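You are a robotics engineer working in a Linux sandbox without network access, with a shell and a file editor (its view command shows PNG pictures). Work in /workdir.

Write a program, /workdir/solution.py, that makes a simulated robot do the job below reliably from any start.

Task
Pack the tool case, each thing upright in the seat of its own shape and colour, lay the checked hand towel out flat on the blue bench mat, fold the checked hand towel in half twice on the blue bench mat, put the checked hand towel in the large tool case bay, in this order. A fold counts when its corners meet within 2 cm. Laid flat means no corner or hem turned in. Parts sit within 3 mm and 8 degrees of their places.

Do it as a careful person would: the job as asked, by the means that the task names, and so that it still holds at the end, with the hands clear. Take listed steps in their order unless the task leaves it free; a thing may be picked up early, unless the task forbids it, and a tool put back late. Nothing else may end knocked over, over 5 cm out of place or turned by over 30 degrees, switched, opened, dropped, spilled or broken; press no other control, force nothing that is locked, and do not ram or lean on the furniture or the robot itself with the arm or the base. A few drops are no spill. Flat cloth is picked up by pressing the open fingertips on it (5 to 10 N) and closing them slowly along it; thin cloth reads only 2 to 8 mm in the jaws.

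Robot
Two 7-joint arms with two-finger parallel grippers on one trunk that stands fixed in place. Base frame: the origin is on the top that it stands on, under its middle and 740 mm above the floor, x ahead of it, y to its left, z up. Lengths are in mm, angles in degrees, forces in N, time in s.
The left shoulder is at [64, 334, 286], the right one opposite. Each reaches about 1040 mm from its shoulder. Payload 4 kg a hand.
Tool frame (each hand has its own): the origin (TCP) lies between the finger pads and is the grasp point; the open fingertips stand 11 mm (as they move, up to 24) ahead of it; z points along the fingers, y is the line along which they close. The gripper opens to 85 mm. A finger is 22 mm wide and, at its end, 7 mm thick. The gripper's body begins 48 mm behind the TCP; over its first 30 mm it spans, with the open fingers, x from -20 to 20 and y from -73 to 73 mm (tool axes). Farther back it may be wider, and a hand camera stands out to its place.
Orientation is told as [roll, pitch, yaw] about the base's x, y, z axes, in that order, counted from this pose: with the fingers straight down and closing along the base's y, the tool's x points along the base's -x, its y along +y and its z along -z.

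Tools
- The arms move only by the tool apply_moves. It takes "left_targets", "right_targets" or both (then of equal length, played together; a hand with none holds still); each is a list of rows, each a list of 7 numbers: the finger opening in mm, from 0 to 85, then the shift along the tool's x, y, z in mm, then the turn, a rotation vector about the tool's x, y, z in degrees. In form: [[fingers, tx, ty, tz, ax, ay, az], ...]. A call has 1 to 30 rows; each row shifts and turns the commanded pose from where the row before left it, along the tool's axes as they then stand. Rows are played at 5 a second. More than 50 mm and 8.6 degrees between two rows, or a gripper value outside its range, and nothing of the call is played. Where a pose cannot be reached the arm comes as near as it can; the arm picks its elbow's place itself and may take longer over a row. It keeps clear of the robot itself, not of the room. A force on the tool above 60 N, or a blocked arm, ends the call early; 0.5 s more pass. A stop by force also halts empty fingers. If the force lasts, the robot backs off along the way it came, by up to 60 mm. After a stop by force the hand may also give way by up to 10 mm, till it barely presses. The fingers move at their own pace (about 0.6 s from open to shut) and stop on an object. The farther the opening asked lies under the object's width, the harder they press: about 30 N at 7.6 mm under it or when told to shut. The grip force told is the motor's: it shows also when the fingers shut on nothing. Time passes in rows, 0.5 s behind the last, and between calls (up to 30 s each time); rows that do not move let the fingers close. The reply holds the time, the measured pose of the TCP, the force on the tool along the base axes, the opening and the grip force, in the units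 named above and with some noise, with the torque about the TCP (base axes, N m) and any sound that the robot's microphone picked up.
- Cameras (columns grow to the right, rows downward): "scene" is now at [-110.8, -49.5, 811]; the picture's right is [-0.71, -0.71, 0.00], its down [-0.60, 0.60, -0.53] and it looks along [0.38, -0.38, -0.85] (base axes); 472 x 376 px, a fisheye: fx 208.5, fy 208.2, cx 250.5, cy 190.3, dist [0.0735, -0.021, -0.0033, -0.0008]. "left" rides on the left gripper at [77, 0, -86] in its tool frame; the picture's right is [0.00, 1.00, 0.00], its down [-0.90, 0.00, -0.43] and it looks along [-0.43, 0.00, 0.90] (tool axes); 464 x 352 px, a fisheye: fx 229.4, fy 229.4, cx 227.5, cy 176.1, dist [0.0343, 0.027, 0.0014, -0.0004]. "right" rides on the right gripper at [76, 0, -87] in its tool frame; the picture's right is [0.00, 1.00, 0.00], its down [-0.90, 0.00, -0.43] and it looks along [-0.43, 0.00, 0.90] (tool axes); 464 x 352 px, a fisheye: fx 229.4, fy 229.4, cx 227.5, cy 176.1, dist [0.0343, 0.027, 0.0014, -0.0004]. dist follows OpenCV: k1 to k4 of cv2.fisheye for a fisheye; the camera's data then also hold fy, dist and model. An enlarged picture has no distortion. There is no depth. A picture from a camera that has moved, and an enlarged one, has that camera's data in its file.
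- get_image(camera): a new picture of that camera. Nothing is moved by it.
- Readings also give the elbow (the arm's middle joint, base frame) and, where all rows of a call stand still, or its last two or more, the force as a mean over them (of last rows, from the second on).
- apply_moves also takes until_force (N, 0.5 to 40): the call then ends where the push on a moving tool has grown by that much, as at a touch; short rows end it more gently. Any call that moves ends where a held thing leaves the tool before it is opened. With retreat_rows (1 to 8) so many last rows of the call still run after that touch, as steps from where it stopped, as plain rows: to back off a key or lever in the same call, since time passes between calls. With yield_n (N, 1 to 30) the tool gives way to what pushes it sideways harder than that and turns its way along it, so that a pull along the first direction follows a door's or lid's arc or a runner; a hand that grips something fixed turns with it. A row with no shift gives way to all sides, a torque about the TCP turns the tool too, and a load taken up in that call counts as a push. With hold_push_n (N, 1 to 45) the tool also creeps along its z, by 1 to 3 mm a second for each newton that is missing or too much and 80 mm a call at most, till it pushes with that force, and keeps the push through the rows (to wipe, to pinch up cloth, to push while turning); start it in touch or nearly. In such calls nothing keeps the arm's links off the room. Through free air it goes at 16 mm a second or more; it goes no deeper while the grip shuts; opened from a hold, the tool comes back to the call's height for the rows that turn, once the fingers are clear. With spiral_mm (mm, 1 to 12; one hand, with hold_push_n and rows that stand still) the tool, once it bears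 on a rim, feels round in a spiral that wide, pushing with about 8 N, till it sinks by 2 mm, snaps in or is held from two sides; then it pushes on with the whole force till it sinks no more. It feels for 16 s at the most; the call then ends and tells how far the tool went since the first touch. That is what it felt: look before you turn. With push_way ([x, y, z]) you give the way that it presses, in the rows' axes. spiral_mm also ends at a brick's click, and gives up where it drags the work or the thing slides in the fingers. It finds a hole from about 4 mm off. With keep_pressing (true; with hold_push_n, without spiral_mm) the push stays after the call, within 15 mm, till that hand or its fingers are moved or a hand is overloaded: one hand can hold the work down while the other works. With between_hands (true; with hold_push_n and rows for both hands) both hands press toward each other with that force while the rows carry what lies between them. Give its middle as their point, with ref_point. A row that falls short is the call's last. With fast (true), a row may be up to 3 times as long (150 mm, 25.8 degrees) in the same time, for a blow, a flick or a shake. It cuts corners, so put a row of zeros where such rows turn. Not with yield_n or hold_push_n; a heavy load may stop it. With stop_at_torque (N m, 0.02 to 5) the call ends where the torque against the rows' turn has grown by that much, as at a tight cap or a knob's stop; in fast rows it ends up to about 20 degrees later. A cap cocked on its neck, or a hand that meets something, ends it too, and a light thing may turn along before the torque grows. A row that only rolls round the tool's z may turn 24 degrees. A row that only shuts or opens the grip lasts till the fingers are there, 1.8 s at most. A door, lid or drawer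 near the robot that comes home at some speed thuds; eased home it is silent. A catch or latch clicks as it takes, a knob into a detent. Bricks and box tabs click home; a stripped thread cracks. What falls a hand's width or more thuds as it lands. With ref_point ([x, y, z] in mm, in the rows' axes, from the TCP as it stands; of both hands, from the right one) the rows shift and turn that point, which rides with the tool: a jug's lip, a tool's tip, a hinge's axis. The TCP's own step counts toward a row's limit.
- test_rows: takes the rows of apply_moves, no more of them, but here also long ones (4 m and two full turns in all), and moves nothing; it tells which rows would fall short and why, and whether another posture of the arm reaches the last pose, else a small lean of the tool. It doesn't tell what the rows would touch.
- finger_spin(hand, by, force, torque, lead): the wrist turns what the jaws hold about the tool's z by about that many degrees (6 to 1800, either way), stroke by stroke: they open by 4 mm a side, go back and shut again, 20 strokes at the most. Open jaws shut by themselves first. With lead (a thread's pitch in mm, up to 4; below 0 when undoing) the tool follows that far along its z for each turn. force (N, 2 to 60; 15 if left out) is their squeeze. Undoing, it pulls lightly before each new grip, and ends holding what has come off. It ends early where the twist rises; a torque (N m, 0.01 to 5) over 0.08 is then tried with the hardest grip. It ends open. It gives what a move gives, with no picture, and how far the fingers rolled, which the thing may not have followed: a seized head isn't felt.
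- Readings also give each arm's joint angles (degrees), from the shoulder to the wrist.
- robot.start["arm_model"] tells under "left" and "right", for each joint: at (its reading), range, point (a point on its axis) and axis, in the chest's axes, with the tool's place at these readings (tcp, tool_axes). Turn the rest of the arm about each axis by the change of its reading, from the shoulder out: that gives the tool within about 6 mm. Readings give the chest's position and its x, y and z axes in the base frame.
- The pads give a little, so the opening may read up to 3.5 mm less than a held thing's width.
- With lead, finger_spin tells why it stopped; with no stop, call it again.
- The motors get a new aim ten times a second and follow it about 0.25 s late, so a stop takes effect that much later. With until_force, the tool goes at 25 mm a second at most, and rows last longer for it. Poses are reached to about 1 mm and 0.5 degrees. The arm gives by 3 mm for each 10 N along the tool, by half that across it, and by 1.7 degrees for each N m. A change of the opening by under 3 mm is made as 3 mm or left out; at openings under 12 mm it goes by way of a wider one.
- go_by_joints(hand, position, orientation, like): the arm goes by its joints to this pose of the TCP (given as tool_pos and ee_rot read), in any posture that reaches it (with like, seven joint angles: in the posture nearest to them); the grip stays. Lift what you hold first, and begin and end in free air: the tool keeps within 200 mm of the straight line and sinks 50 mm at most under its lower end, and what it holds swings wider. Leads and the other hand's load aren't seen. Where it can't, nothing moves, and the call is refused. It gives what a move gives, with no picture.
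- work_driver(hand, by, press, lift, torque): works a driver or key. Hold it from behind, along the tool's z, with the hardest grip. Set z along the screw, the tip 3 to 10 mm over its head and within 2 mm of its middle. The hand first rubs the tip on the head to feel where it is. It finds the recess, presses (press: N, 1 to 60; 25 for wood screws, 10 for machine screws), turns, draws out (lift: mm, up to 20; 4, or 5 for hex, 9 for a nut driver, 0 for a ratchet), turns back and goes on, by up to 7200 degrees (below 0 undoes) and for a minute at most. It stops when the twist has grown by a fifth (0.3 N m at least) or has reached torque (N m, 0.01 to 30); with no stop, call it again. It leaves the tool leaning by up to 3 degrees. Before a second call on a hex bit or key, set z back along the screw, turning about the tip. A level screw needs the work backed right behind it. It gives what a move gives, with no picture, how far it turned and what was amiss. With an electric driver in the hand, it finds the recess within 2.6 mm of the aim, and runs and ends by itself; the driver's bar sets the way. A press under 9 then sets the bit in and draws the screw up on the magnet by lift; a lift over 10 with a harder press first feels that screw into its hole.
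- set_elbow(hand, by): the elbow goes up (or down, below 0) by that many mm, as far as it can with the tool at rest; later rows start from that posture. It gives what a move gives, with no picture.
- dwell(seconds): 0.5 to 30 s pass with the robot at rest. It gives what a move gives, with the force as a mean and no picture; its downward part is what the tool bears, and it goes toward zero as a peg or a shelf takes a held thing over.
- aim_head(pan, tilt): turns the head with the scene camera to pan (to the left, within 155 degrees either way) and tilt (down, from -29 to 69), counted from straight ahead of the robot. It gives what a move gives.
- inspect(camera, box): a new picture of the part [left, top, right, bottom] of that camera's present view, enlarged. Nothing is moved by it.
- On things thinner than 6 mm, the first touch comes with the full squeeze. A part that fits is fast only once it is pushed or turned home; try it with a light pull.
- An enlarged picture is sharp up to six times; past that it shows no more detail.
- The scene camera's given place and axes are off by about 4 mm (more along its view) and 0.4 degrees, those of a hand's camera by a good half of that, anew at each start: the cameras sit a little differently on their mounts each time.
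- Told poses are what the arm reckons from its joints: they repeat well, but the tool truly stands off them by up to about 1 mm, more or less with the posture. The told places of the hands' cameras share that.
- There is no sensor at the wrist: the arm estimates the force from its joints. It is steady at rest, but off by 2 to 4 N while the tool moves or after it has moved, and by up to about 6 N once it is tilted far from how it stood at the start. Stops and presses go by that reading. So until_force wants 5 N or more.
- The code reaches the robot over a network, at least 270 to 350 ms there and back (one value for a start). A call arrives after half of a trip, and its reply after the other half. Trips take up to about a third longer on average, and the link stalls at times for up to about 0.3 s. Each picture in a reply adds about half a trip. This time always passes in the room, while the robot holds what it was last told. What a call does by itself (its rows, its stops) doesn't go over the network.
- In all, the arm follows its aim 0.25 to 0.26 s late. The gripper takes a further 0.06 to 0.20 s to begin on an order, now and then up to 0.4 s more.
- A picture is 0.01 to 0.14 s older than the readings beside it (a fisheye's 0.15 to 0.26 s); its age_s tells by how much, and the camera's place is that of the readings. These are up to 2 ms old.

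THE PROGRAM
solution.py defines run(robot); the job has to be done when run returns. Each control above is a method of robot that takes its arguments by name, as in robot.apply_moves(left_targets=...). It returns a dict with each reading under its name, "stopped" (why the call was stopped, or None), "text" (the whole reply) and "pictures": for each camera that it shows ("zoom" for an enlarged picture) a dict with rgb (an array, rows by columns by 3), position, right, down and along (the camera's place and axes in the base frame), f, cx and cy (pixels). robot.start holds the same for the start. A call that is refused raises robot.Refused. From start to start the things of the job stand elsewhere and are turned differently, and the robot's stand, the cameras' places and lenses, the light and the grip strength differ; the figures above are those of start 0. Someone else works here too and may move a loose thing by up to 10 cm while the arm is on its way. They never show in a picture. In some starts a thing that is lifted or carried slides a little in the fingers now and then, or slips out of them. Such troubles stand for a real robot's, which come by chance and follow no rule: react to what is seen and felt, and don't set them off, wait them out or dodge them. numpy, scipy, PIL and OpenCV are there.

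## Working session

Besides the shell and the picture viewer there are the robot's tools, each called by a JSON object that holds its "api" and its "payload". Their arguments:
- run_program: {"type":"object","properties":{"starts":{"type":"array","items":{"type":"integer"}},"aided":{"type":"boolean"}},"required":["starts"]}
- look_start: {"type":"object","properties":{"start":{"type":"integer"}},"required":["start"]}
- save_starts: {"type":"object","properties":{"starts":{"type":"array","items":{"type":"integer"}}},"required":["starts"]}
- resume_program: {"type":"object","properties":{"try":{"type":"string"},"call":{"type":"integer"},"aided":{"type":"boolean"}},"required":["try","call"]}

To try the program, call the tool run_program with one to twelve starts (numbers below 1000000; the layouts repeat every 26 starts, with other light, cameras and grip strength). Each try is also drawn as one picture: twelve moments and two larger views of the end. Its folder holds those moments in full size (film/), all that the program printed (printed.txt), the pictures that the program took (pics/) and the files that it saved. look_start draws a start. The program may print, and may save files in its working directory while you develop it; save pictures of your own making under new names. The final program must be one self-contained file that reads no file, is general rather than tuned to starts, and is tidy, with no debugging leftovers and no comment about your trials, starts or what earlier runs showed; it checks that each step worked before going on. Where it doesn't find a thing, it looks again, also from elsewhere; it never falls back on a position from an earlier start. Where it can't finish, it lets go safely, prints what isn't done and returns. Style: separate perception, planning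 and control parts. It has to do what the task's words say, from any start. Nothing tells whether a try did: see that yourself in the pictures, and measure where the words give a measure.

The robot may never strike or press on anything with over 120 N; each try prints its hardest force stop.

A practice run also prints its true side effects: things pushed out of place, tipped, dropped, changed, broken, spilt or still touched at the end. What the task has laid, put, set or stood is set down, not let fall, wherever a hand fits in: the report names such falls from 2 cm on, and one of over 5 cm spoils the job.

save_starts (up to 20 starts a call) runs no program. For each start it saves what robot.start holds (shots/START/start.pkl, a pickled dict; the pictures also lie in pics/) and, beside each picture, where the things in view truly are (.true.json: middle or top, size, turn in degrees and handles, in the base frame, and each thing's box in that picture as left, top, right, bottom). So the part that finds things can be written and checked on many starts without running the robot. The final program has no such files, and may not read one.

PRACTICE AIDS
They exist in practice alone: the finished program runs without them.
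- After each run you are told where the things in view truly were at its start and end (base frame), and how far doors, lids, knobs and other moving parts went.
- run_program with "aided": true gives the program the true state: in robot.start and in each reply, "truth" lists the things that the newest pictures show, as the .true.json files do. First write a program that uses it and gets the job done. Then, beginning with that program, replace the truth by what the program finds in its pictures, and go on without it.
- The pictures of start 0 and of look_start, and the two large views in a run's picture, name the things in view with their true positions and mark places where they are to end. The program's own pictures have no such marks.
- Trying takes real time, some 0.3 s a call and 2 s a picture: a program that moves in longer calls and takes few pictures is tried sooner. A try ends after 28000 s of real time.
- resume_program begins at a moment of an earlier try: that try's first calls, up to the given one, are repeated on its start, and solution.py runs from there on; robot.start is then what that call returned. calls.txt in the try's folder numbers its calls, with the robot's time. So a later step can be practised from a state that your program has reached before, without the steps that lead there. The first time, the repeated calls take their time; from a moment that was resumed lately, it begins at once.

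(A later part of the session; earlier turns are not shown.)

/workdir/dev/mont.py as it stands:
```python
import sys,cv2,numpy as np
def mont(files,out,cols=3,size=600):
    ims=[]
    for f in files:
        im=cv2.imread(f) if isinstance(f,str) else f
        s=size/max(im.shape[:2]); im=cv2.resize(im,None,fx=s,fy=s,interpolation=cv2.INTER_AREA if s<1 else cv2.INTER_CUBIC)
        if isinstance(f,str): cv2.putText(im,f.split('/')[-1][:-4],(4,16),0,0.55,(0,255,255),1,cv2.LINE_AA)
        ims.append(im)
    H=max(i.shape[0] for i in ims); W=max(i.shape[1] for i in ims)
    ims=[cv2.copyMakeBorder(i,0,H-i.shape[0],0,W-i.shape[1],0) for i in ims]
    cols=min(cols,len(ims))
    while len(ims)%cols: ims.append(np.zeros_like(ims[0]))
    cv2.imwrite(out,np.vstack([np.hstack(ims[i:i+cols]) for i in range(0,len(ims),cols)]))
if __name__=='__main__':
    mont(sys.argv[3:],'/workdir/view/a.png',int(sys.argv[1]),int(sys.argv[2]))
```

```bash
cd /workdir && cat src/g_control.py src/i_towel.py
```

```text
# =============================================================================
# Control: arms and cameras
# =============================================================================

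class Trouble(Exception):
    """A step didn't work out."""


class Arms:
    """Moves the hands to poses in the bench frame, and takes their cameras' pictures."""

    def __init__(self, robot):
        self.robot, self.state = robot, robot.start
        self.grip = {hand: 85.0 for hand in HANDS}
        self.camera_error = {hand: np.zeros(6) for hand in HANDS}
        self.cameras = {}
        self.set_frame(0.0)

    def set_frame(self, yaw):
        self.frame = about_z(yaw)
        start = self.robot.start
        chest = (np.array(start["chest position"]) @ self.frame, self.frame.T @ np.array(start["chest axes"]).T)
        self.reach = {hand: Reach(start["arm_model"][hand], *chest) for hand in HANDS}
        self.psi = {}

    def pose(self, hand):
        """The hand's measured pose, with the opening that it was last told."""
        turn = Rotation.from_euler("xyz", self.state[hand + "_ee_rot"], degrees=True).as_matrix()
        axes = self.frame.T @ turn @ FINGERS_DOWN
        lean = unit(heading(axes[:2, 2])) * np.degrees(np.arccos(np.clip(-axes[2, 2], -1, 1)))
        pose = Pose(np.array(self.state[hand + "_tool_pos"]) @ self.frame, 0.0, lean, self.grip[hand])
        spin = FINGERS_DOWN @ pose.axes().T @ axes @ FINGERS_DOWN
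        pose = pose.but(psi=heading(spin[:2, 0]))
        if hand not in self.psi:
            return self.reach[hand].unwound(pose)
        return pose.but(psi=self.psi[hand] + wrap(pose.psi - self.psi[hand]))

    def width(self, hand):
        return self.state[hand + "_gripper_width"]

    def force(self, hand):
        return np.array(self.state[hand + "_contact_force"]) @ self.frame

    def _steps(self, paths, step, turn):
        """Waypoints cut into rows that both hands play together, each list led by the present pose."""
        lines = {hand: [self.pose(hand).vector()] for hand in paths}
        for targets in zip(*paths.values()):
            changes = {hand: target.vector() - lines[hand][-1] for hand, target in zip(paths, targets)}
            count = max(max(norm(c[:3]) / step, (abs(c[3]) + norm(c[4:6])) / turn) for c in changes.values())
            count = max(1, int(np.ceil(count - 0.03)))
            for hand, change in changes.items():
                lines[hand] += list(lines[hand][-1] + np.outer(np.arange(1, count + 1) / count, change))
        return {hand: [Pose.of(vector) for vector in line] for hand, line in lines.items()}

    @staticmethod
    def _rows(poses):
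        rows = []
        for before, after in zip(poses, poses[1:]):
            axes = before.axes()
            turn = Rotation.from_matrix(axes.T @ after.axes()).as_rotvec(degrees=True)
            rows.append([float(x) for x in (np.clip(after.grip, 0, 85), *((after.at - before.at) @ axes), *turn)])
        return rows

    def move(self, paths, step=45.0, **options):
        """Play each hand's list of poses; False if the move was stopped on the way."""
        lines = self._steps(paths, step, 8.0)
        count = len(next(iter(lines.values()))) - 1
        for first in range(0, count, 30):
            chunk = {hand: line[first:first + 31] for hand, line in lines.items()}
            self.state = self.robot.apply_moves(
                **{hand + "_targets": self._rows(poses) for hand, poses in chunk.items()}, **options)
            for hand, poses in chunk.items():
                self.grip[hand], self.psi[hand] = poses[-1].grip, poses[len(poses) // 2].psi
            if self.state["stopped"]:
                return False
        return True

    def go(self, paths, step=45.0):
        """A move through free air."""
        if not self.move(paths, step):
            raise Trouble(f"a move was stopped: {self.state['stopped']}")

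    def rest(self):
        self.state = self.robot.dwell(seconds=0.5)

    def settle(self, hand, pose):
        """Go to a pose, and once more if the hand comes to rest beside it."""
        for _ in range(3):
            self.go({hand: [pose]}, 25.0)
            now = self.pose(hand)
            if norm((now.at - pose.at)[:2]) < 0.8 and abs(now.psi - pose.psi) < 1:
                break

    def raise_elbow(self, hand):
        """Undo the sideways drift of the elbow that long ways leave behind."""
        if abs(self.state[hand + "_joint angles"][2]) > 25:
            with suppress(self.robot.Refused):
                self.state = self.robot.set_elbow(hand=hand, by=150)

    def tuck_left_elbow(self):
        """Swing the left elbow toward the middle, away from the wall that it drifts to."""
        joints = list(self.state["left_joint angles"])
        if joints[2] < 3:
            joints[2] += 2.6 * (12 - joints[2])
            with suppress(self.robot.Refused):
                self.state = self.robot.go_by_joints(hand="left", position=self.state["left_tool_pos"],
                                                     orientation=self.state["left_ee_rot"], like=joints)

    def can(self, paths):
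        lines = self._steps(paths, 400.0, 45.0)
        try:
            reply = self.robot.test_rows(**{hand + "_targets": self._rows(line) for hand, line in lines.items()})
        except self.robot.Refused:
            return False
        return "fall short" not in reply["text"]

    def _view(self, picture, camera):
        axes = self.frame.T @ np.array([picture["right"], picture["down"], picture["along"]], float).T
        if camera not in HANDS:
            return View(picture, np.array(picture["position"]) @ self.frame, axes)
        pose = self.pose(camera)
        solids = [pose.at + solid @ pose.axes().T for solid in hand_solids(round(self.width(camera)))[:5]]
        view = View(picture, pose.at + pose.axes() @ HAND_CAMERA, axes, solids)
        return view.corrected(self.camera_error[camera])

    def wide_view(self, camera):
        self.rest()
        view = self._view(self.robot.get_image(camera=camera)["pictures"][camera], camera)
        if camera in HANDS:
            self.cameras[camera] = (view.picture, self.pose(camera).axes().T @ view.axes)
        return view

    def camera_at(self, hand, pose):
        """The hand's camera as it would stand at a pose."""
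        if hand not in self.cameras:
            self.wide_view(hand)
        picture, axes = self.cameras[hand]
        return View(picture, pose.at + pose.axes() @ HAND_CAMERA, pose.axes() @ axes)

    def close_view(self, hand, middle, radius, z=0.0):
        """An enlarged picture of a circle on the bench."""
        camera = self.camera_at(hand, self.pose(hand))
        size = np.array(camera.picture["rgb"].shape[1::-1])
        pixels = np.clip(camera.pixels(at_height(middle + radius * unit(np.arange(0, 360, 30)), z)), 0, size)
        side = np.clip(np.ptp(pixels, axis=0).max(), 60, 320)
        corner = np.clip((pixels.min(0) + pixels.max(0) - side) / 2, 0, size - side)
        box = [int(x) for x in (*corner, *(corner + side))]
        self.rest()
        return self._view(self.robot.inspect(camera=hand, box=box)["pictures"]["zoom"], hand)


# =============================================================================
# The job: spreading, folding and stowing the towel
# =============================================================================

class TowelHands:
    """Looks at the towel, pinches it and lets it go."""

    def __init__(self, bench):
        self.bench, self.arms = bench, bench.arms
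        self.last = None
        self.far_side = bench.mat.at[1] + MAT.width / 2 + 150

    def find(self):
        """Find the towel in a wide picture, from over the mat or from beside it."""
        mat = self.bench.mat
        for offset in ((230, 200), (60, 100), (230, -100), (400, 200), (-100, 200)):
            if self.bench.go_to_look(mat.outward(offset), 350):
                cloth = Cloth.find(self.arms.wide_view("right"), mat.outward([100, 70]), 900, mat)
                if cloth and cloth.spread > 0.08:
                    return cloth.middle, 170.0
        raise Trouble("the towel is not to be seen")

    def look(self, middle=None, radius=280.0):
        """The whole towel from above, with the hands out of the way."""
        self.bench.park("left")
        for _ in range(4):
            if middle is None:
                middle, radius = self.find()
            spot = np.minimum(middle, [np.inf, self.far_side - 110])
            cloth = None
            if self.bench.go_to_look(spot, 340, 270 if radius > 180 else 180):
                view = self.arms.close_view("right", middle, radius + 20)
                cloth = Cloth.find(view, middle, 2 * radius + 120, self.bench.mat)
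            if cloth and cloth.whole:
                self.far_side = max(self.far_side, cloth.outline[:, 1].max() - 40)
                return cloth
            middle, radius = (cloth.middle, min(300.0, radius + 60)) if cloth else (None, None)
        raise Trouble("the towel can't be seen whole")

    def pinch_pose(self, pinch, flip=0):
        z = self.bench.foot_at(pinch.at) + tip_reach(pinch.opening) + 2
        return Pose(at_height(pinch.at, z), pinch.ridge + flip, grip=pinch.opening)

    def has_room(self, pose):
        points = pose.at + np.vstack(hand_solids(pose.grip)) @ pose.axes().T
        return max(points[:, 1].max(), pose.at[1] + 60) < self.far_side and clearance(pose, [self.bench.case.body]) > 3

    def hover(self, poses):
        paths = {hand: [pose.but(z=110)] for hand, pose in poses.items()}
        self.arms.go(paths)
        self.arms.raise_elbow("right")
        if "left" in poses:
            self.arms.tuck_left_elbow()

    def correction(self, hand, tip):
        """How far a tip lies from where it was seen before, by a look from close by."""
        view = self.arms.close_view(hand, tip.at, 75)
        cloth = Cloth.find(view, tip.at, 200, self.bench.mat)
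        shifts = [other.at - tip.at for other in cloth.tips if other.inward @ tip.inward > 0.7] if cloth else []
        shift = min(shifts, key=norm, default=None)
        if shift is not None and norm(shift) < 22:
            return shift
        if cloth and norm(cloth.outline - tip.at).min() < 12:
            return np.zeros(2)
        raise Trouble("it is not where it was")

    def pinch(self, poses):
        """Press the open fingertips on the cloth and close them along it."""
        arms = self.arms
        arms.go({hand: [pose.shifted(z=25)] for hand, pose in poses.items()})
        arms.move({hand: [pose] for hand, pose in poses.items()}, 5.0, until_force=10)
        rows = {hand: [arms.pose(hand)] * 4 + [arms.pose(hand).but(grip=0)] * 3 for hand in poses}
        arms.move(rows, hold_push_n=7)
        self.still_holding(poses)

    def still_holding(self, hands):
        if any(self.arms.width(hand) < 1.5 for hand in hands):
            raise Trouble("the fingers hold no cloth")

    def release(self, hands):
        opened = {hand: self.arms.pose(hand).but(grip=PINCH_OPENING + 6) for hand in hands}
        self.arms.move({hand: [pose, pose.shifted(z=30), pose.but(z=max(pose.at[2] + 30, 110))]
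                        for hand, pose in opened.items()}, 25.0)


class Spreader:
    """Opens the towel out by hanging it from its corners and laying it down again."""

    def __init__(self, hands):
        self.hands, self.bench, self.arms = hands, hands.bench, hands.arms

    def run(self):
        cloth = self.hands.look()
        for _ in range(6):
            if cloth.lies_flat() and cloth.lies_on(self.bench.mat):
                return cloth
            try:
                hold, poses, paths = self.plan(cloth)
                middle = self.carry_out(hold, poses, paths)
            except Trouble as trouble:
                print(f"towel: {trouble}")
                self.hands.release(HANDS)
                middle = cloth.middle
            cloth = self.hands.look(middle)
        raise Trouble("it won't lie flat")

    def ends(self, hold, pinches):
        """Where the pinches are to be set down, and the way in which the towel then trails from them."""
        mat = self.bench.mat
        if len(pinches) == 1:
            return [mat.outward([-200, 50])], unit(28.0)
        span = pinches[1].at - pinches[0].at
        trailing = ACROSS * np.sign(hold.body @ turned(span, 90))
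        row = 20 - (TOWEL_WIDTH / 2 - PINCH_DEPTH) if trailing[1] > 0 else hold.drop + 15
        return [mat.outward([side * norm(span) / 2, row]) for side in (-1, 1)], trailing

    def path(self, hand, pose, end, turn, trailing, drop):
        """From the pinch up till the towel hangs free, round to the slope, and down it."""
        held, reach = pose.but(grip=0), self.arms.reach[hand]
        last = held.but(at=at_height(end, MAT.height + tip_reach(0) + 4), psi=pose.psi + turn)
        slope = laying(last, trailing, drop)
        room = self.hands.far_side - 70
        slope = [p.but(at=np.minimum(p.at, [np.inf, room, np.inf])) for p in slope]
        rise = [held.shifted(z=40), held.but(at=(held.at + slope[0].at) / 2).but(z=0.75 * drop)]
        return [reach.eased(p, 15.0) for p in rise + slope]

    def plan(self, cloth):
        """The most promising hold that the arms can make, with its poses and paths."""
        for hold in holds(cloth):
            pinches = sorted(hold.pinches, key=lambda pinch: pinch.at @ [1, -0.5])
            hold = replace(hold, pinches=pinches)
            ends, trailing = self.ends(hold, pinches)
            turn = wrap(heading(trailing) - heading(hold.body))
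            poses, paths = {}, {}
            for hand, pinch, end in zip(HANDS[-len(pinches):], pinches, ends):
                reach, options = self.arms.reach[hand], []
                for flip in (0, 180):
                    pose = reach.unwound(self.hands.pinch_pose(pinch, flip))
                    path = self.path(hand, pose, end, turn, trailing, hold.drop)
                    cost = max(arm_cost(reach, pose), *(abs(reach.winding(p)) / 100 for p in path))
                    if cost < np.inf and self.hands.has_room(pose) and all(abs(reach.winding(p)) < 168 for p in path):
                        options.append((cost, pose, path))
                if options:
                    _, poses[hand], paths[hand] = min(options, key=lambda option: option[0])
            if len(poses) == len(pinches) and self.arms.can(
                    {hand: [poses[hand].but(z=110), poses[hand]] + paths[hand] for hand in poses}):
                return hold, poses, paths
        raise Trouble("no hold on it is in reach")

    def carry_out(self, hold, poses, paths):
        hands = self.hands
        hands.hover(poses)
        shifts = {hand: hands.correction(hand, pinch.tip) for hand, pinch in zip(poses, hold.pinches)}
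        hands.pinch({hand: pose.shifted(*shifts[hand]) for hand, pose in poses.items()})
        self.arms.go({hand: path[:3] for hand, path in paths.items()}, 35.0)
        hands.still_holding(poses)
        self.arms.go({hand: path[3:] for hand, path in paths.items()}, 28.0)
        hands.release(poses)
        return np.mean([pose.at[:2] for path in paths.values() for pose in path[2:]], 0)
```

```bash
cd /workdir && cat dev/xfold.py dev/x1.py dev/towel_trace.py dev/harness.py
```

```text
def snap(arms,tag,at=None,r=130,z=10):
    v=arms._view(arms.robot.get_image(camera='scene')['pictures']['scene'],'scene') if not hasattr(arms,'sv') else arms.sv
    arms.sv=v
    px=v.pixels(at_height(at+r*unit(np.arange(0,360,45.)),z)); c=px.mean(0); s=max(np.ptp(px,axis=0).max(),60)/2
    arms.robot.inspect(camera='scene',box=[int(x) for x in (*(c-s),*(c+s))]); corners_now(tag)
def mfold(H,pinches,ends,trailing,drop,tag,snaps=True):
    arms=H.arms
    poses={h:arms.reach[h].unwound(H.pinch_pose(p)) for h,p in pinches.items()}
    H.hover(poses); H.pinch(poses); log('PINCHED',[arms.width(h) for h in poses])
    held={h:p.but(grip=0) for h,p in poses.items()}
    sl={h:laying(held[h].but(at=at_height(ends[h],MAT.height+tip_reach(0)+5)),trailing,drop) for h in poses}
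    arms.go({h:[held[h].shifted(z=drop+10),sl[h][0].shifted(z=10)] for h in poses},20.)
    if snaps: snap(arms,tag+' up',np.mean([s[0].at[:2] for s in sl.values()],0),180,80)
    arms.go(sl,20.)
    H.release(poses)
    c=H.look(np.array([425.,80]),200); corners_now(tag); return c

def edge_pose(H,h,p,body,lean,flip=0):
    pose=H.pinch_pose(p,flip).but(lean=lean*body)
    return H.arms.reach[h].unwound(pose.shifted(*(-body*tip_reach(p.opening)*np.sin(np.radians(lean))),3*(lean>0)))
def scoop(H,poses,inward,share=1.,f=7):
    arms=H.arms
    arms.go({hand: [pose.shifted(z=25)] for hand, pose in poses.items()})
    arms.move({hand: [pose] for hand, pose in poses.items()}, 5.0, until_force=10)
    rows={}
    for h in poses:
        p=arms.pose(h); o=p.grip
        rows[h]=[p]*5+[p.shifted(*(share*inward*(o-g)/2)).but(grip=g) for g in np.linspace(o,20,4)[1:] if share]+[p.shifted(*(share*inward*(o-6)/2)).but(grip=0)]*3
    arms.move(rows,hold_push_n=f); H.still_holding(poses)
def unscoop(H,hands,outward,extra,press):
    arms=H.arms; rows={}
    for h in hands:
        p=arms.pose(h)
        rows[h]=[p]*(4*bool(press))+[p.shifted(*(outward*(g/2+extra*g/40))).but(grip=g) for g in (14,22,31,40,40)]
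    arms.move(rows,**({'hold_push_n':press} if press else {}))
    arms.go({h:[arms.pose(h).shifted(z=30),arms.pose(h).but(z=110)] for h in hands},25.)
def efold(H,pinches,ends,body,L,tag,lean=0,share=0,flip=0,back=22,extra=0,press=0,look=None):
    arms=H.arms
    poses={h:edge_pose(H,h,p,body,lean,flip) for h,p in pinches.items()}
    H.hover(poses)
    for h,p in pinches.items():
        c=Cloth.find(arms.close_view(h,p.at,60),p.at,150,H.bench.mat,5. if L<300 else 7.); d=np.arange(-40,20,.5); on=c.covers(p.at+np.outer(d,body))
        sh=(d[np.argmax(on)]+PINCH_DEPTH)*body; log('edge shift',sh); poses[h]=poses[h].shifted(*sh)
    scoop(H,poses,body,share)
    log('PINCHED',[arms.width(h) for h in poses]); mid=np.mean(list(ends.values()),0)
    if L>300: arms.close_view('right',pinches['right'].at,90); corners_now(tag+' pinched')
    hang=L-37
    def P(h,s,z): return arms.reach[h].eased(poses[h].but(grip=0,lean=np.zeros(2),at=at_height(ends[h]+s*body,MAT.height+tip_reach(0)+z)),15)
    arms.go({h:[arms.pose(h).shifted(z=15),arms.pose(h).shifted(*(body*hang*.35),hang*.7),P(h,30,hang+25),P(h,-10,hang+15)] for h in poses},25.)
    snap(arms,tag+' up',mid,230,200)
    arms.go({h:[P(h,L/2+15,hang-L/2-5)] for h in poses},20.)
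    for h in poses: arms.close_view(h,ends[h],100)
    corners_now(tag+' mid')
    t=tr('checked hand towel'); free=t[np.argsort(t[:,2])[:2],:2]
    for h in poses:
        c=free[np.argmin(norm(free-ends[h]))] if len(poses)==2 else free.mean(0)
        ends[h]=ends[h]+(c-ends[h])@body*body
    if len(poses)==2:
        sh=(free.mean(0)-np.mean(list(ends.values()),0))@turned(body,90)*turned(body,90); ends={h:e+sh for h,e in ends.items()}
    else:
        held=t[np.argsort(t[:,2])[2:],:2].mean(0); sh=(free.mean(0)-held)@turned(body,90)*turned(body,90); ends={h:e+np.clip(sh,-25,25) for h,e in ends.items()}
    log('ends',ends)
    arms.go({h:[P(h,L/4+15,L/4-5),P(h,back,6 if L<300 else 10)] for h in poses},15.)
    arms.close_view('right',ends['right'],90); corners_now(tag+' down')
    unscoop(H,poses,-body,extra,press)
    c=H.look(mid+L/4*body,200 if L<300 else 130); corners_now(tag); return c
def leaned(H,h,at,psi,lean,o,z):
    p=Pose(np.zeros(3),psi,lean*unit(psi),o); f=p.axes()[:,2]
    return H.arms.reach[h].unwound(p.but(at=at_height(at,z+11*abs(np.sin(np.radians(lean))))-tip_reach(o)*f))
def tipped(at,z,psi,lean):
    p=Pose(np.zeros(3),psi,np.array(lean,float),0); return p.but(at=at_height(at,z)-tip_reach(0)*p.axes()[:,2])
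def offs(tag,t,r):
    c=tr('checked hand towel'); m=c[:,:2].mean(0); d=norm(c[:,None]-c[None])
    log('OFFS',tag,'t',np.round((c[:,:2]-m)@t).astype(int).tolist(),'r',np.round((c[:,:2]-m)@r).astype(int).tolist(),'z',np.round(c[:,2]).astype(int).tolist(),f"gap {d.max():.0f} top {TRUTH['checked hand towel']['top_z']}",m.round())
def hanglay(H,C,psi,floor,pitch,back,extra,tag,ang=33,hang=235,low=8):
    arms=H.arms; h='right'; R=arms.pose(h); r=unit(psi); t=unit(psi-90.); d=unit(psi-90.+ang); tip=R.at+tip_reach(0)*R.axes()[:,2]
    r0=unit(R.psi); hp=psi+ang
    arms.go({h:[R.shifted(z=30),tipped(tip[:2]+40*r0,140,R.psi,-.6*pitch*r0),tipped(tip[:2]+90*r0,hang+45,R.psi,-pitch*r0)]},20.)
    S=C+(hang+extra)*d
    arms.go({h:[tipped(S,floor+hang+45,hp,-pitch*unit(hp)),tipped(S,floor+hang+8,hp,-pitch*unit(hp))]},25.); snap(arms,tag+' up',S,150,130); offs(tag+' up',t,r)
    path=[tipped(C+(100+extra)*d,floor+100+low,hp,-pitch*unit(hp)),tipped(C+(extra+15)*d,floor+low+20,psi+ang/4,back*t*.8),tipped(C,floor+low,psi,back*t)]
    arms.go({h:path},15.); snap(arms,tag+' down',C+110*d,150); offs(tag+' down',t,r)
    p=arms.pose(h).but(grip=26); arms.move({h:[p,p,p.backed(60)]},15.)
    c=H.look(C+110*d,140); offs(tag,t,r); return c
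def straightlay(H,C,psi,t,floor,back,extra,tag,hang=180,low=8,jog=0):
    arms=H.arms; h='right'; R=arms.pose(h); r=turned(t,90); tip=R.at+tip_reach(0)*R.axes()[:,2]; Z=np.zeros(2)
    S=C+(hang+extra)*t
    arms.go({h:[tipped(tip[:2],hang+(60 if jog else 25),R.psi,Z),tipped(S-jog*t,floor+hang+(58 if jog else 22),psi,Z),tipped(S-jog*t,floor+hang+12,psi,Z)]},20.); snap(arms,tag+' up',S,130,110); offs(tag+' up',t,r)
    path=([tipped(S+jog*t,floor+hang+12,psi,Z),tipped(S+jog*t,floor+hang,psi,Z),tipped(S-10*t,floor+hang-22,psi,Z)] if jog else [tipped(S,floor+hang+5,psi,Z)])+[tipped(C+(80+extra)*t,floor+80+low,psi,Z),tipped(C+(extra+10)*t,floor+low+14,psi,back*t),tipped(C,floor+low,psi,back*t)]
    arms.go({h:path},15.); snap(arms,tag+' down',C+90*t,130); offs(tag+' down',t,r)
    p=arms.pose(h).but(grip=24); arms.move({h:[p,p,p.backed(60)]},15.)
    c=H.look(C+90*t,130); offs(tag,t,r); return c
def dev(robot):
    arms,bench=resumed(robot); H=TowelHands(bench); k=RUN%2; h='right'
    c=H.look(np.array([425.,120]),210); q=c.corners(ALONG); log(q); a,b=(q[0]+q[1])/2,(q[2]+q[3])/2; w=unit(heading(b-a)); ps=heading(w)+180
    R=leaned(H,h,a+12*w,ps,0,40,8); H.hover({h:R}); H.pinch({h:R}); log('PINCHED',arms.width(h)); R=arms.pose(h)
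    arms.go({h:[R.shifted(z=55),R.shifted(z=28)]},12.); p=arms.pose(h).but(grip=30); arms.move({h:[p,p,p.shifted(z=50)]},15.)
    m=a+(62,80)[k]*w; G=leaned(H,h,m,ps,0,50,11); arms.go({h:[G.shifted(z=70)]}); arms.close_view(h,m,80,20); corners_now('ridge')
    arms.go({h:[G]},12.); arms.go({h:[G.but(grip=0)]*2}); log('PINCHED',arms.width(h)); arms.close_view(h,m,80,20); corners_now('clamped')
    C=np.array([540.,-70]); c=straightlay(H,C,180,ACROSS,3,20*k,60,'fold2')
    R=leaned(H,h,C,180,0,44,11); H.hover({h:R})
    arms.go({h:[R]},10.); arms.close_view(h,C,60); arms.go({h:[R.but(grip=0)]*2}); log('PINCHED',arms.width(h))
    c=straightlay(H,np.array([765.,-50]),180,ACROSS,5,20*k,0,'bay',jog=25)
SHOW_TOWEL[0]=True
trace('plan',lambda o:f"{o[0].name} worth {o[0].worth:.2f} "+' '.join(f"{p.at} s{p.tip.sure:.1f} dtrue {norm(tr('checked hand towel')[:,:2]-p.tip.at).min() if TRUTH else -1:.0f}" for p in o[0].pinches)+f" body {o[0].body}",Spreader)
trace('look',lambda c:f"spread {c.spread:.2f} flat {c.lies_flat()} rect {np.hstack(rectangle(c.outline))}",TowelHands)
trace('correction',lambda s:s,TowelHands)
def resumed(robot):
    s0=pickle.load(open(f'/workdir/shots/{START%26}/start.pkl','rb'))
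    robot.start=dict(robot.r.dwell(seconds=.5),arm_model=s0['arm_model'])
    arms=Arms(robot); arms.set_frame(-45.); bench=Bench(arms)
    for h in HANDS: arms.grip[h]=min(85.,arms.width(h)) if arms.state[h+'_gripper_force']<1.5 else 0.
    bench.mat=Placed(MAT,np.array([425.,44.5])); bench.case=Case(Placed(CASE,np.array([840.,15.6])),{KINDS[0]:Placed(KINDS[0],np.array([950.,0]))})
    return arms,bench
def corners_now(tag=''):
    c=tr('checked hand towel'); t=TRUTH['checked hand towel']; d=norm(c[:,None]-c[None]); d2=norm(c[:,None,:2]-c[None,:,:2]); near=d<70
    log('CORNERS',tag,np.round(c).astype(int).tolist(),f"gap3 {d[near].max():.0f} gap2 {d2[near].max():.0f} open {t['lies_open']} top {t['top_z']}")


# ---------------------------------------------------------------- dev harness
import os, pickle, time, traceback, sys
np.set_printoptions(precision=1, suppress=True, linewidth=220)
cv2.setNumThreads(1)
START = int(os.getcwd().split('start')[-1]) if 'start' in os.getcwd() else 0
_LOG = open('log.txt', 'w'); _T0 = time.time(); _A = [None]; _N = [0]; TRUTH = {}
def log(*a):
    A = _A[0]
    print(f"[{A.state['clock'] if A else 0:.0f}|{time.time()-_T0:.0f}|c{_N[0]}]", *a, file=_LOG, flush=True)
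_print = print
def print(*a, **k):
    _print(*a, **k)
    if 'file' not in k: log('PRINT', *a)
def _caller():
    f = sys._getframe(2); names = []
    while f and len(names) < 3:
        if f.f_code.co_name not in ('go', 'move', '_move', 'run', '<lambda>', '_w', 'dev'): names.append(f.f_code.co_name)
        f = f.f_back
    return '<'.join(names[:2])
class Spy:
    def __init__(s, r): s.r = r; s.start = r.start; s.Refused = r.Refused; s.last = None; s.note(r.start)
    def note(s, o):
        for t in o.get('truth', None) or []: TRUTH[t['name']] = t
        s.last = o
    def __getattr__(s, n):
        f = getattr(s.r, n)
        def g(**k):
            _N[0] += 1
            o = f(**k); s.note(o); return o
        return g
_init = Arms.__init__
def _i(s, r): _init(s, r); _A[0] = s
Arms.__init__ = _i
_mv = Arms.move
def _move(s, paths, step=45.0, **o):
    ok = _mv(s, paths, step, **o)
    extra = [l for l in s.state['text'].split('\n') if l and not l.startswith(('clock', 'left_', 'right_', 'chest', 'head', 'left joints', 'right joints', 'truth'))]
    log(_caller(), *[f"{h[0]} {s.pose(h).vector()} e{(s.pose(h).vector()-paths[h][-1].vector())[:4]} w{s.width(h)} gf{s.state[h+'_gripper_force']} F{s.force(h)} j{np.round(s.state[h+'_joint angles']).astype(int).tolist()} el{(np.array(s.state[h+'_elbow'])@s.frame)[1]:.0f}" for h in paths], (s.state['stopped'] or '')[:90], *[e[:150] for e in extra if not e.startswith('stopped')])
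    return ok
Arms.move = _move
_re = Arms.raise_elbow
def _r(s, h):
    a = s.state[h+'_joint angles']; _re(s, h); b = s.state[h+'_joint angles']
    if a is not b: log('elbow', h, np.round(a), np.round(b), s.pose(h).vector())
Arms.raise_elbow = _r
_te = Arms.tuck_left_elbow
def _t(s):
    a = s.state['left_joint angles']; _te(s); b = s.state['left_joint angles']
    if a is not b: log('elbow tuck', np.round(a), np.round(b), s.pose('left').vector())
Arms.tuck_left_elbow = _t
_can = Arms.can
def _c(s, paths):
    ok = _can(s, paths)
    if not ok: log('cannot', _caller(), [p.vector().round().astype(int).tolist() for h in paths for p in paths[h][:3]], s.robot.last['text'][:260].replace('\n', ' '))
    return ok
Arms.can = _c
def tr(name):
    t = TRUTH.get(name)
    if not t: return None
    F = _A[0].frame
    if 'own_corners' in t: return np.array(t['own_corners']) @ F
    return np.r_[np.array(t['centre']) @ F, t['yaw'] - heading(F[:2, 0]) + (90 if name == 'fuse carton' else 0), t['tilt']]
os.makedirs('views', exist_ok=True)
def _wrapview(name):
    f = getattr(Arms, name)
    def _w(s, *a, **k):
        v = f(s, *a, **k); who = _caller(); fresh = {t['name']: t for t in s.robot.last.get('truth', None) or []}
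        pickle.dump(dict(picture=v.picture, position=v.position, axes=v.axes, solids=v.in_the_way, truth=fresh, frame=s.frame, who=who, args=a, pose={h: s.pose(h).vector() for h in HANDS}), open(f'views/{_N[0]:04d}.pkl', 'wb'))
        t = fresh.get('checked hand towel')
        log('view', who, a[0], *([np.round(tr(t['name'])).astype(int).tolist(), 'open', t['lies_open'], 'top', t['top_z']] if t and SHOW_TOWEL[0] else []))
        return v
    setattr(Arms, name, _w)
SHOW_TOWEL = [False]
_wrapview('wide_view'); _wrapview('close_view')
def _show(p):
    if not isinstance(p, Placed): return p
    t = tr(p.kind.name) if p.kind.name != 'bench mat' else None
    return f"{p.kind.name} {p.at} yaw {p.yaw:.1f} foot {p.foot:.1f} s{p.score:.2f}" + (f" TRUE {t} err {p.at-t[:2]} {wrap(p.yaw-t[3],180):.1f}" if t is not None else '')
def trace(name, show=_show, owner=None):
    f = getattr(owner, name) if owner else globals()[name]
    def _w(*a, **k):
        o = f(*a, **k)
        if o is not None and (owner or sys._getframe(1).f_code.co_name not in ('find_part', 'find_seats', '<dictcomp>', 'find_case') or name == 'mount_error'): log(' ', name, show(o))
        return o
    if owner: setattr(owner, name, _w)
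    else: globals()[name] = _w
for _n in ('find_part', 'fit_thing', 'fit_seat', 'find_large'): trace(_n)
trace('find_seats', lambda o: [(k.name.split()[1], p.at.round(1).tolist(), round(p.score, 2)) for k, p in o.items()])
trace('mount_error', lambda o: (o[0].round(2).tolist(), [(k.name.split()[1], p.round(1).tolist()) for k, p in o[1].items()]))
trace('plan', lambda t: f"{t.grip.part.kind.name} grip {t.grip.pose.vector()} -> {t.pose().vector()} cost {t.grip.cost:.1f}/{t.cost:.1f} seated {t.seated}", Packer)
_run = globals().get('run')
def run(robot):
    try: (globals().get('dev') or _run)(Spy(robot))
    except BaseException:
        log(traceback.format_exc()); _print(traceback.format_exc()[-600:])
    log('end, cpu', time.process_time())
RUN = int(os.path.basename(os.getcwd())[:3]) if 'start' in os.getcwd() else 0
```

```bash
cd /workdir && cat src/d_towel_see.py && sed -n 1,90p src/e_plan.py && cat dev/last.sh dev/sum.sh dev/build.sh; python3 -c "import mujoco" 2>&1 | tail -1; nproc
```

```text
# =============================================================================
# Perception: the towel
# =============================================================================

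TOWEL_LENGTH, TOWEL_WIDTH, STRIPE = 393.0, 271.0, 8.0
TOWEL_DIAGONAL = float(np.hypot(TOWEL_LENGTH, TOWEL_WIDTH))


def redness(rgb):
    return np.log(rgb[..., 0] + 12) - np.log(rgb[..., 1] + 12)


def towel_mask(plan, mat):
    """The largest patch of red checks, with the pale stripes between and beside them."""
    rgb = plan.blur(plan.rgb, 0.6 * plan.step)
    red = plan.opened((hue_likeness(rgb, 0, 17, 0.4) > 0.5) & plan.seen, 3)
    near = cv2.dilate(red.astype(np.uint8), plan.disc(2 * STRIPE + 4)) > 0
    pink = redness(rgb) > max(redness(plan.view.bench).item(), 0.0) + 0.1
    on_mat = (mat.beyond(plan.grid) < -4) & (chroma(rgb)[..., 0] > -0.2)
    mask = plan.closed(red | plan.opened(near & (pink | on_mat) & plan.seen, 4), 1.6 * STRIPE)
    patches = plan.blobs(mask, 1500)
    return plan.filled(patches[0]) if patches else None


@dataclass(eq=False)
class Tip:
    """A point of the towel's outline, the two sides that run from it, and how like hems they are."""
    at: np.ndarray
    sides: np.ndarray
    hems: np.ndarray

    @property
    def inward(self):
        return unit(heading(self.sides.sum(0)))

    @property
    def angle(self):
        return np.degrees(np.arccos(np.clip(self.sides[0] @ self.sides[1], -1, 1)))

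    @property
    def sure(self):
        """0 to 1: how likely this is a corner of the towel and not of a fold."""
        square = ramp(abs(self.angle - 88), 35, 12)
        return float(max(self.hems.min() * (0.6 + 0.4 * square), 0.45 * self.hems.max() * ramp(self.angle, 100, 65)))


class Cloth:
    """The towel as it is seen from above."""

    def __init__(self, plan, mask):
        self.plan, self.mask = plan, mask
        ring = plan.blobs(mask, 0)[0]
        ring = ring if cv2.contourArea(ring.astype(np.float32), True) > 0 else ring[::-1]
        ring = gaussian_filter1d(ring, 1.5 / plan.step, axis=0, mode="wrap")
        run = np.r_[0, np.cumsum(norm(np.diff(ring, axis=0)))]
        self.outline = np.stack([np.interp(np.arange(0, run[-1], 2.0), run, column) for column in ring.T], -1)
        self.middle = plan.grid[mask].mean(0)
        self.spread = area(self.outline) / (TOWEL_LENGTH * TOWEL_WIDTH)
        around = cv2.dilate(mask.astype(np.uint8), plan.disc(3 * plan.step)) > 0
        self.whole = plan.seen[around].all() and around[1:-1, 1:-1].sum() == around.sum()

    @staticmethod
    def find(view, middle, size, mat, z=8.0):
        plan = Plan(view, middle, size, z, float(np.clip(size / 500, 1.0, 3.0)))
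        mask = towel_mask(plan, mat)
        return None if mask is None else Cloth(plan, mask)

    def covers(self, points):
        return self.plan.sample(self.mask, points) > 0.5

    def corners(self, way):
        """The corners of an outline with four straight sides, anticlockwise; the first side runs about this way."""
        middle, _, _, yaw = rectangle(self.outline)
        yaw = heading(way) + wrap(yaw - heading(way), 90)
        lines = []
        for quarter in range(4):
            x, y = turned(self.outline - middle, -yaw - 90 * quarter).T
            side = self.outline[(np.abs(x) < 0.85 * x.max()) & (y < 0.6 * y.min())]
            lines.append(cv2.fitLine(side.astype(np.float32), cv2.DIST_L1, 0, 0.01, 0.01).reshape(2, 2))
        return np.array([point + way * np.linalg.solve(np.stack([way, -other_way], 1), other - point)[0]
                         for (way, point), (other_way, other) in zip(lines, np.roll(lines, 1, 0))], float)

    def lies_flat(self):
        """Whether the outline is the towel's full rectangle, with no corner or hem turned in."""
        middle, length, width, yaw = rectangle(self.outline)
        local = turned(self.outline - middle, -yaw)
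        corners = np.array([[-1, -1], [1, -1], [1, 1], [-1, 1]]) * [length / 2, width / 2]
        missing = max(norm(local - corner).min() for corner in corners)
        return self.spread > 0.94 and missing < 18 and length > TOWEL_LENGTH - 10 and width > TOWEL_WIDTH - 10

    def lies_on(self, mat):
        return mat.beyond(self.outline).max() < 0

    @cached_property
    def stripes(self):
        """The slope of the pattern at each cell; none at the outline."""
        plan = self.plan
        smooth = plan.blur(redness(plan.rgb), 1.3)
        inner = cv2.erode(self.mask.astype(np.uint8), plan.disc(7))
        return np.dstack(np.gradient(smooth)[::-1]) * inner[..., None]

    def runs_with_stripes(self, points, way):
        """0 to 1: whether the stripes at these points run this way, as they do beside a hem."""
        slopes = self.plan.sample(self.stripes, points).reshape(-1, 2)
        weight, off = norm(slopes) ** 2, wrap(heading(slopes) - heading(way) - 90, 180)
        return float(ramp(weight @ np.exp(-(off / 14) ** 2) / (weight.sum() + 1e-6), 0.1, 0.3))

    def hem_between(self, start, end, inward):
        """How much of the way between two points the stripes run along it."""
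        line = np.linspace(start, end, 120)
        band = line + np.arange(4.0, 34.0, 2.0)[:, None, None] * inward
        return np.mean([self.runs_with_stripes(part, end - start) for part in np.split(band, 6, axis=1)])

    @cached_property
    def tips(self):
        ring, count = self.outline, len(self.outline)
        back, ahead = np.roll(ring, 13, 0) - ring, np.roll(ring, -13, 0) - ring
        angle = (heading(back) - heading(ahead)) % 360
        tips = []
        for index in np.flatnonzero((angle < 132) & (angle == minimum_filter1d(angle, 17, mode="wrap"))):
            sides, hems = [], []
            for sign in (-1, 1):
                side = ring[(index + sign * np.arange(3, 22)) % count]
                way = unit(heading(side[-7:].mean(0) - side[:7].mean(0)))
                inside = side + np.arange(4.0, 28.0, 1.5)[:, None, None] * turned(way, 90 * sign)
                sides.append(way)
                hems.append(self.runs_with_stripes(inside, way))
            tips.append(Tip(ring[index], np.array(sides), np.array(hems)))
        return tips


# =============================================================================
# Planning: reach, room for the fingers, and grips on the parts
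# =============================================================================

class Reach:
    """A quick guess of what an arm reaches, from its shoulder, its links and its wrist."""

    def __init__(self, model, chest_position, chest_axes):
        points = np.array(model["point"], float)
        self.shoulder = chest_position + chest_axes @ np.r_[points[0, :2], points[1, 2]]
        self.hand_length = norm(np.array(model["tcp"]) - points[5])
        upper, fore = norm(points[3] - points[1]), norm(points[5] - points[3])
        self.longest = upper + fore
        self.shortest = np.sqrt(upper ** 2 + fore ** 2 + 2 * upper * fore * unit(model["range"][3][1])[0])

    def wrist(self, pose):
        return pose.backed(self.hand_length).at - self.shoulder

    def spare(self, pose):
        """How far the wrist stays from the nearest and farthest that it can be."""
        distance = norm(self.wrist(pose))
        return min(distance - self.shortest, self.longest - distance)

    def winding(self, pose):
        """The last joint's angle, about; it stops short of half a turn either way."""
        return pose.psi - 180 - heading(self.wrist(pose))

    def unwound(self, pose):
        return pose.but(psi=pose.psi - 360 * np.round(self.winding(pose) / 360))

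    def eased(self, pose, spare=25.0):
        """The pose with as little more lean as brings it well into reach."""
        outward = unit(heading(pose.at[:2] - self.shoulder[:2]))
        far = norm(self.wrist(pose)) > (self.shortest + self.longest) / 2
        for lean in np.arange(0.0, 50.0, 2.0):
            eased = pose.but(lean=pose.lean + outward * (lean if far else -lean))
            if self.spare(eased) >= spare:
                break
        return eased


@lru_cache(maxsize=64)
def hand_solids(opening):
    """Points round each pad, each finger's links, the gripper's body and the camera, in the tool's axes."""
    def finger(side, rises):
        return np.array([(x * (11 if rise < 35 else 20), side * (opening / 2 + out), tip_reach(opening) - rise)
                         for rise in rises for x in (-1, 0, 1) for out in (0, np.interp(rise, (15, 48), (7.5, 31)))])

    def across(*places):
        return np.array([(x, y, z) for x, z in places for y in (-35, 0, 35)], float)

    return ([finger(side, rises) for side in (-1, 1) for rises in ((0, 8, 15), (15, 23, 31, 40, 48, 62))]
            + [across((-20, -48), (20, -48), (-38, -80), (38, -80)), across((60, -70), (92, -80))])


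def clearance(pose, things):
    """The least gap between the hand and upright things, and between its body and the bench."""
    local = np.vstack(hand_solids(pose.grip))
    points = pose.at + local @ pose.axes().T
    least = points[local[:, 2] < -20, 2].min() - MAT.height - 5
    for thing in things:
        beside, above = thing.beyond(points[:, :2]), points[:, 2] - thing.foot - thing.kind.height
        least = min(least, np.maximum(beside, above).min())
    return least


@dataclass(eq=False)
class Grip:
    """A way to take a part: the hand's pose at it, open, and the part's width between the fingers."""
    part: Placed
    pose: Pose
    width: float
    cost: float = 0.0

    def holding(self):
        return self.pose.but(grip=self.width - 10.0)

    def at(self, place, turn):
        """The holding pose that stands the part on a place, turned by that much."""
        return self.holding().carried(at_height(self.part.at, self.part.foot),
                                      at_height(place.at, place.foot), turn)

    def moved_to(self, part):
        turn = 0.0 if part.kind.round else wrap(part.yaw - self.part.yaw, 180)
        return replace(self, part=part, pose=self.at(part, turn).but(grip=self.pose.grip))


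@dataclass(eq=False)
#!/bin/bash
cd /workdir; d=$(ls -d runs/* | tail -1); grep -E "${3:-CORNERS|Error|Trouble|look spread}" $d/log.txt | cut -c1-170; python3 dev/mont.py ${2:-4} ${S:-420} $(ls $d/pics/*zoom.png | tail -$1)
#!/bin/bash
# sum.sh run-prefix pattern
for d in /workdir/runs/$1_*; do echo "== $(basename $d)"; grep -E "$2" $d/log.txt | sed -E 's/ +/ /g; s/\[ /[/g; s/^\[([0-9]+)\|[0-9]+\|c([0-9]+)\]/\1|c\2/' | cut -c1-${W:-150}; done
#!/bin/bash
# build.sh [tail file]: dev build; build.sh final: clean build
cd /workdir
if [ "$1" = final ]; then cat src/*.py > solution.py; else cat src/*.py dev/harness.py dev/towel_trace.py $1 > solution.py; fi
python3 -m py_compile solution.py
2
```

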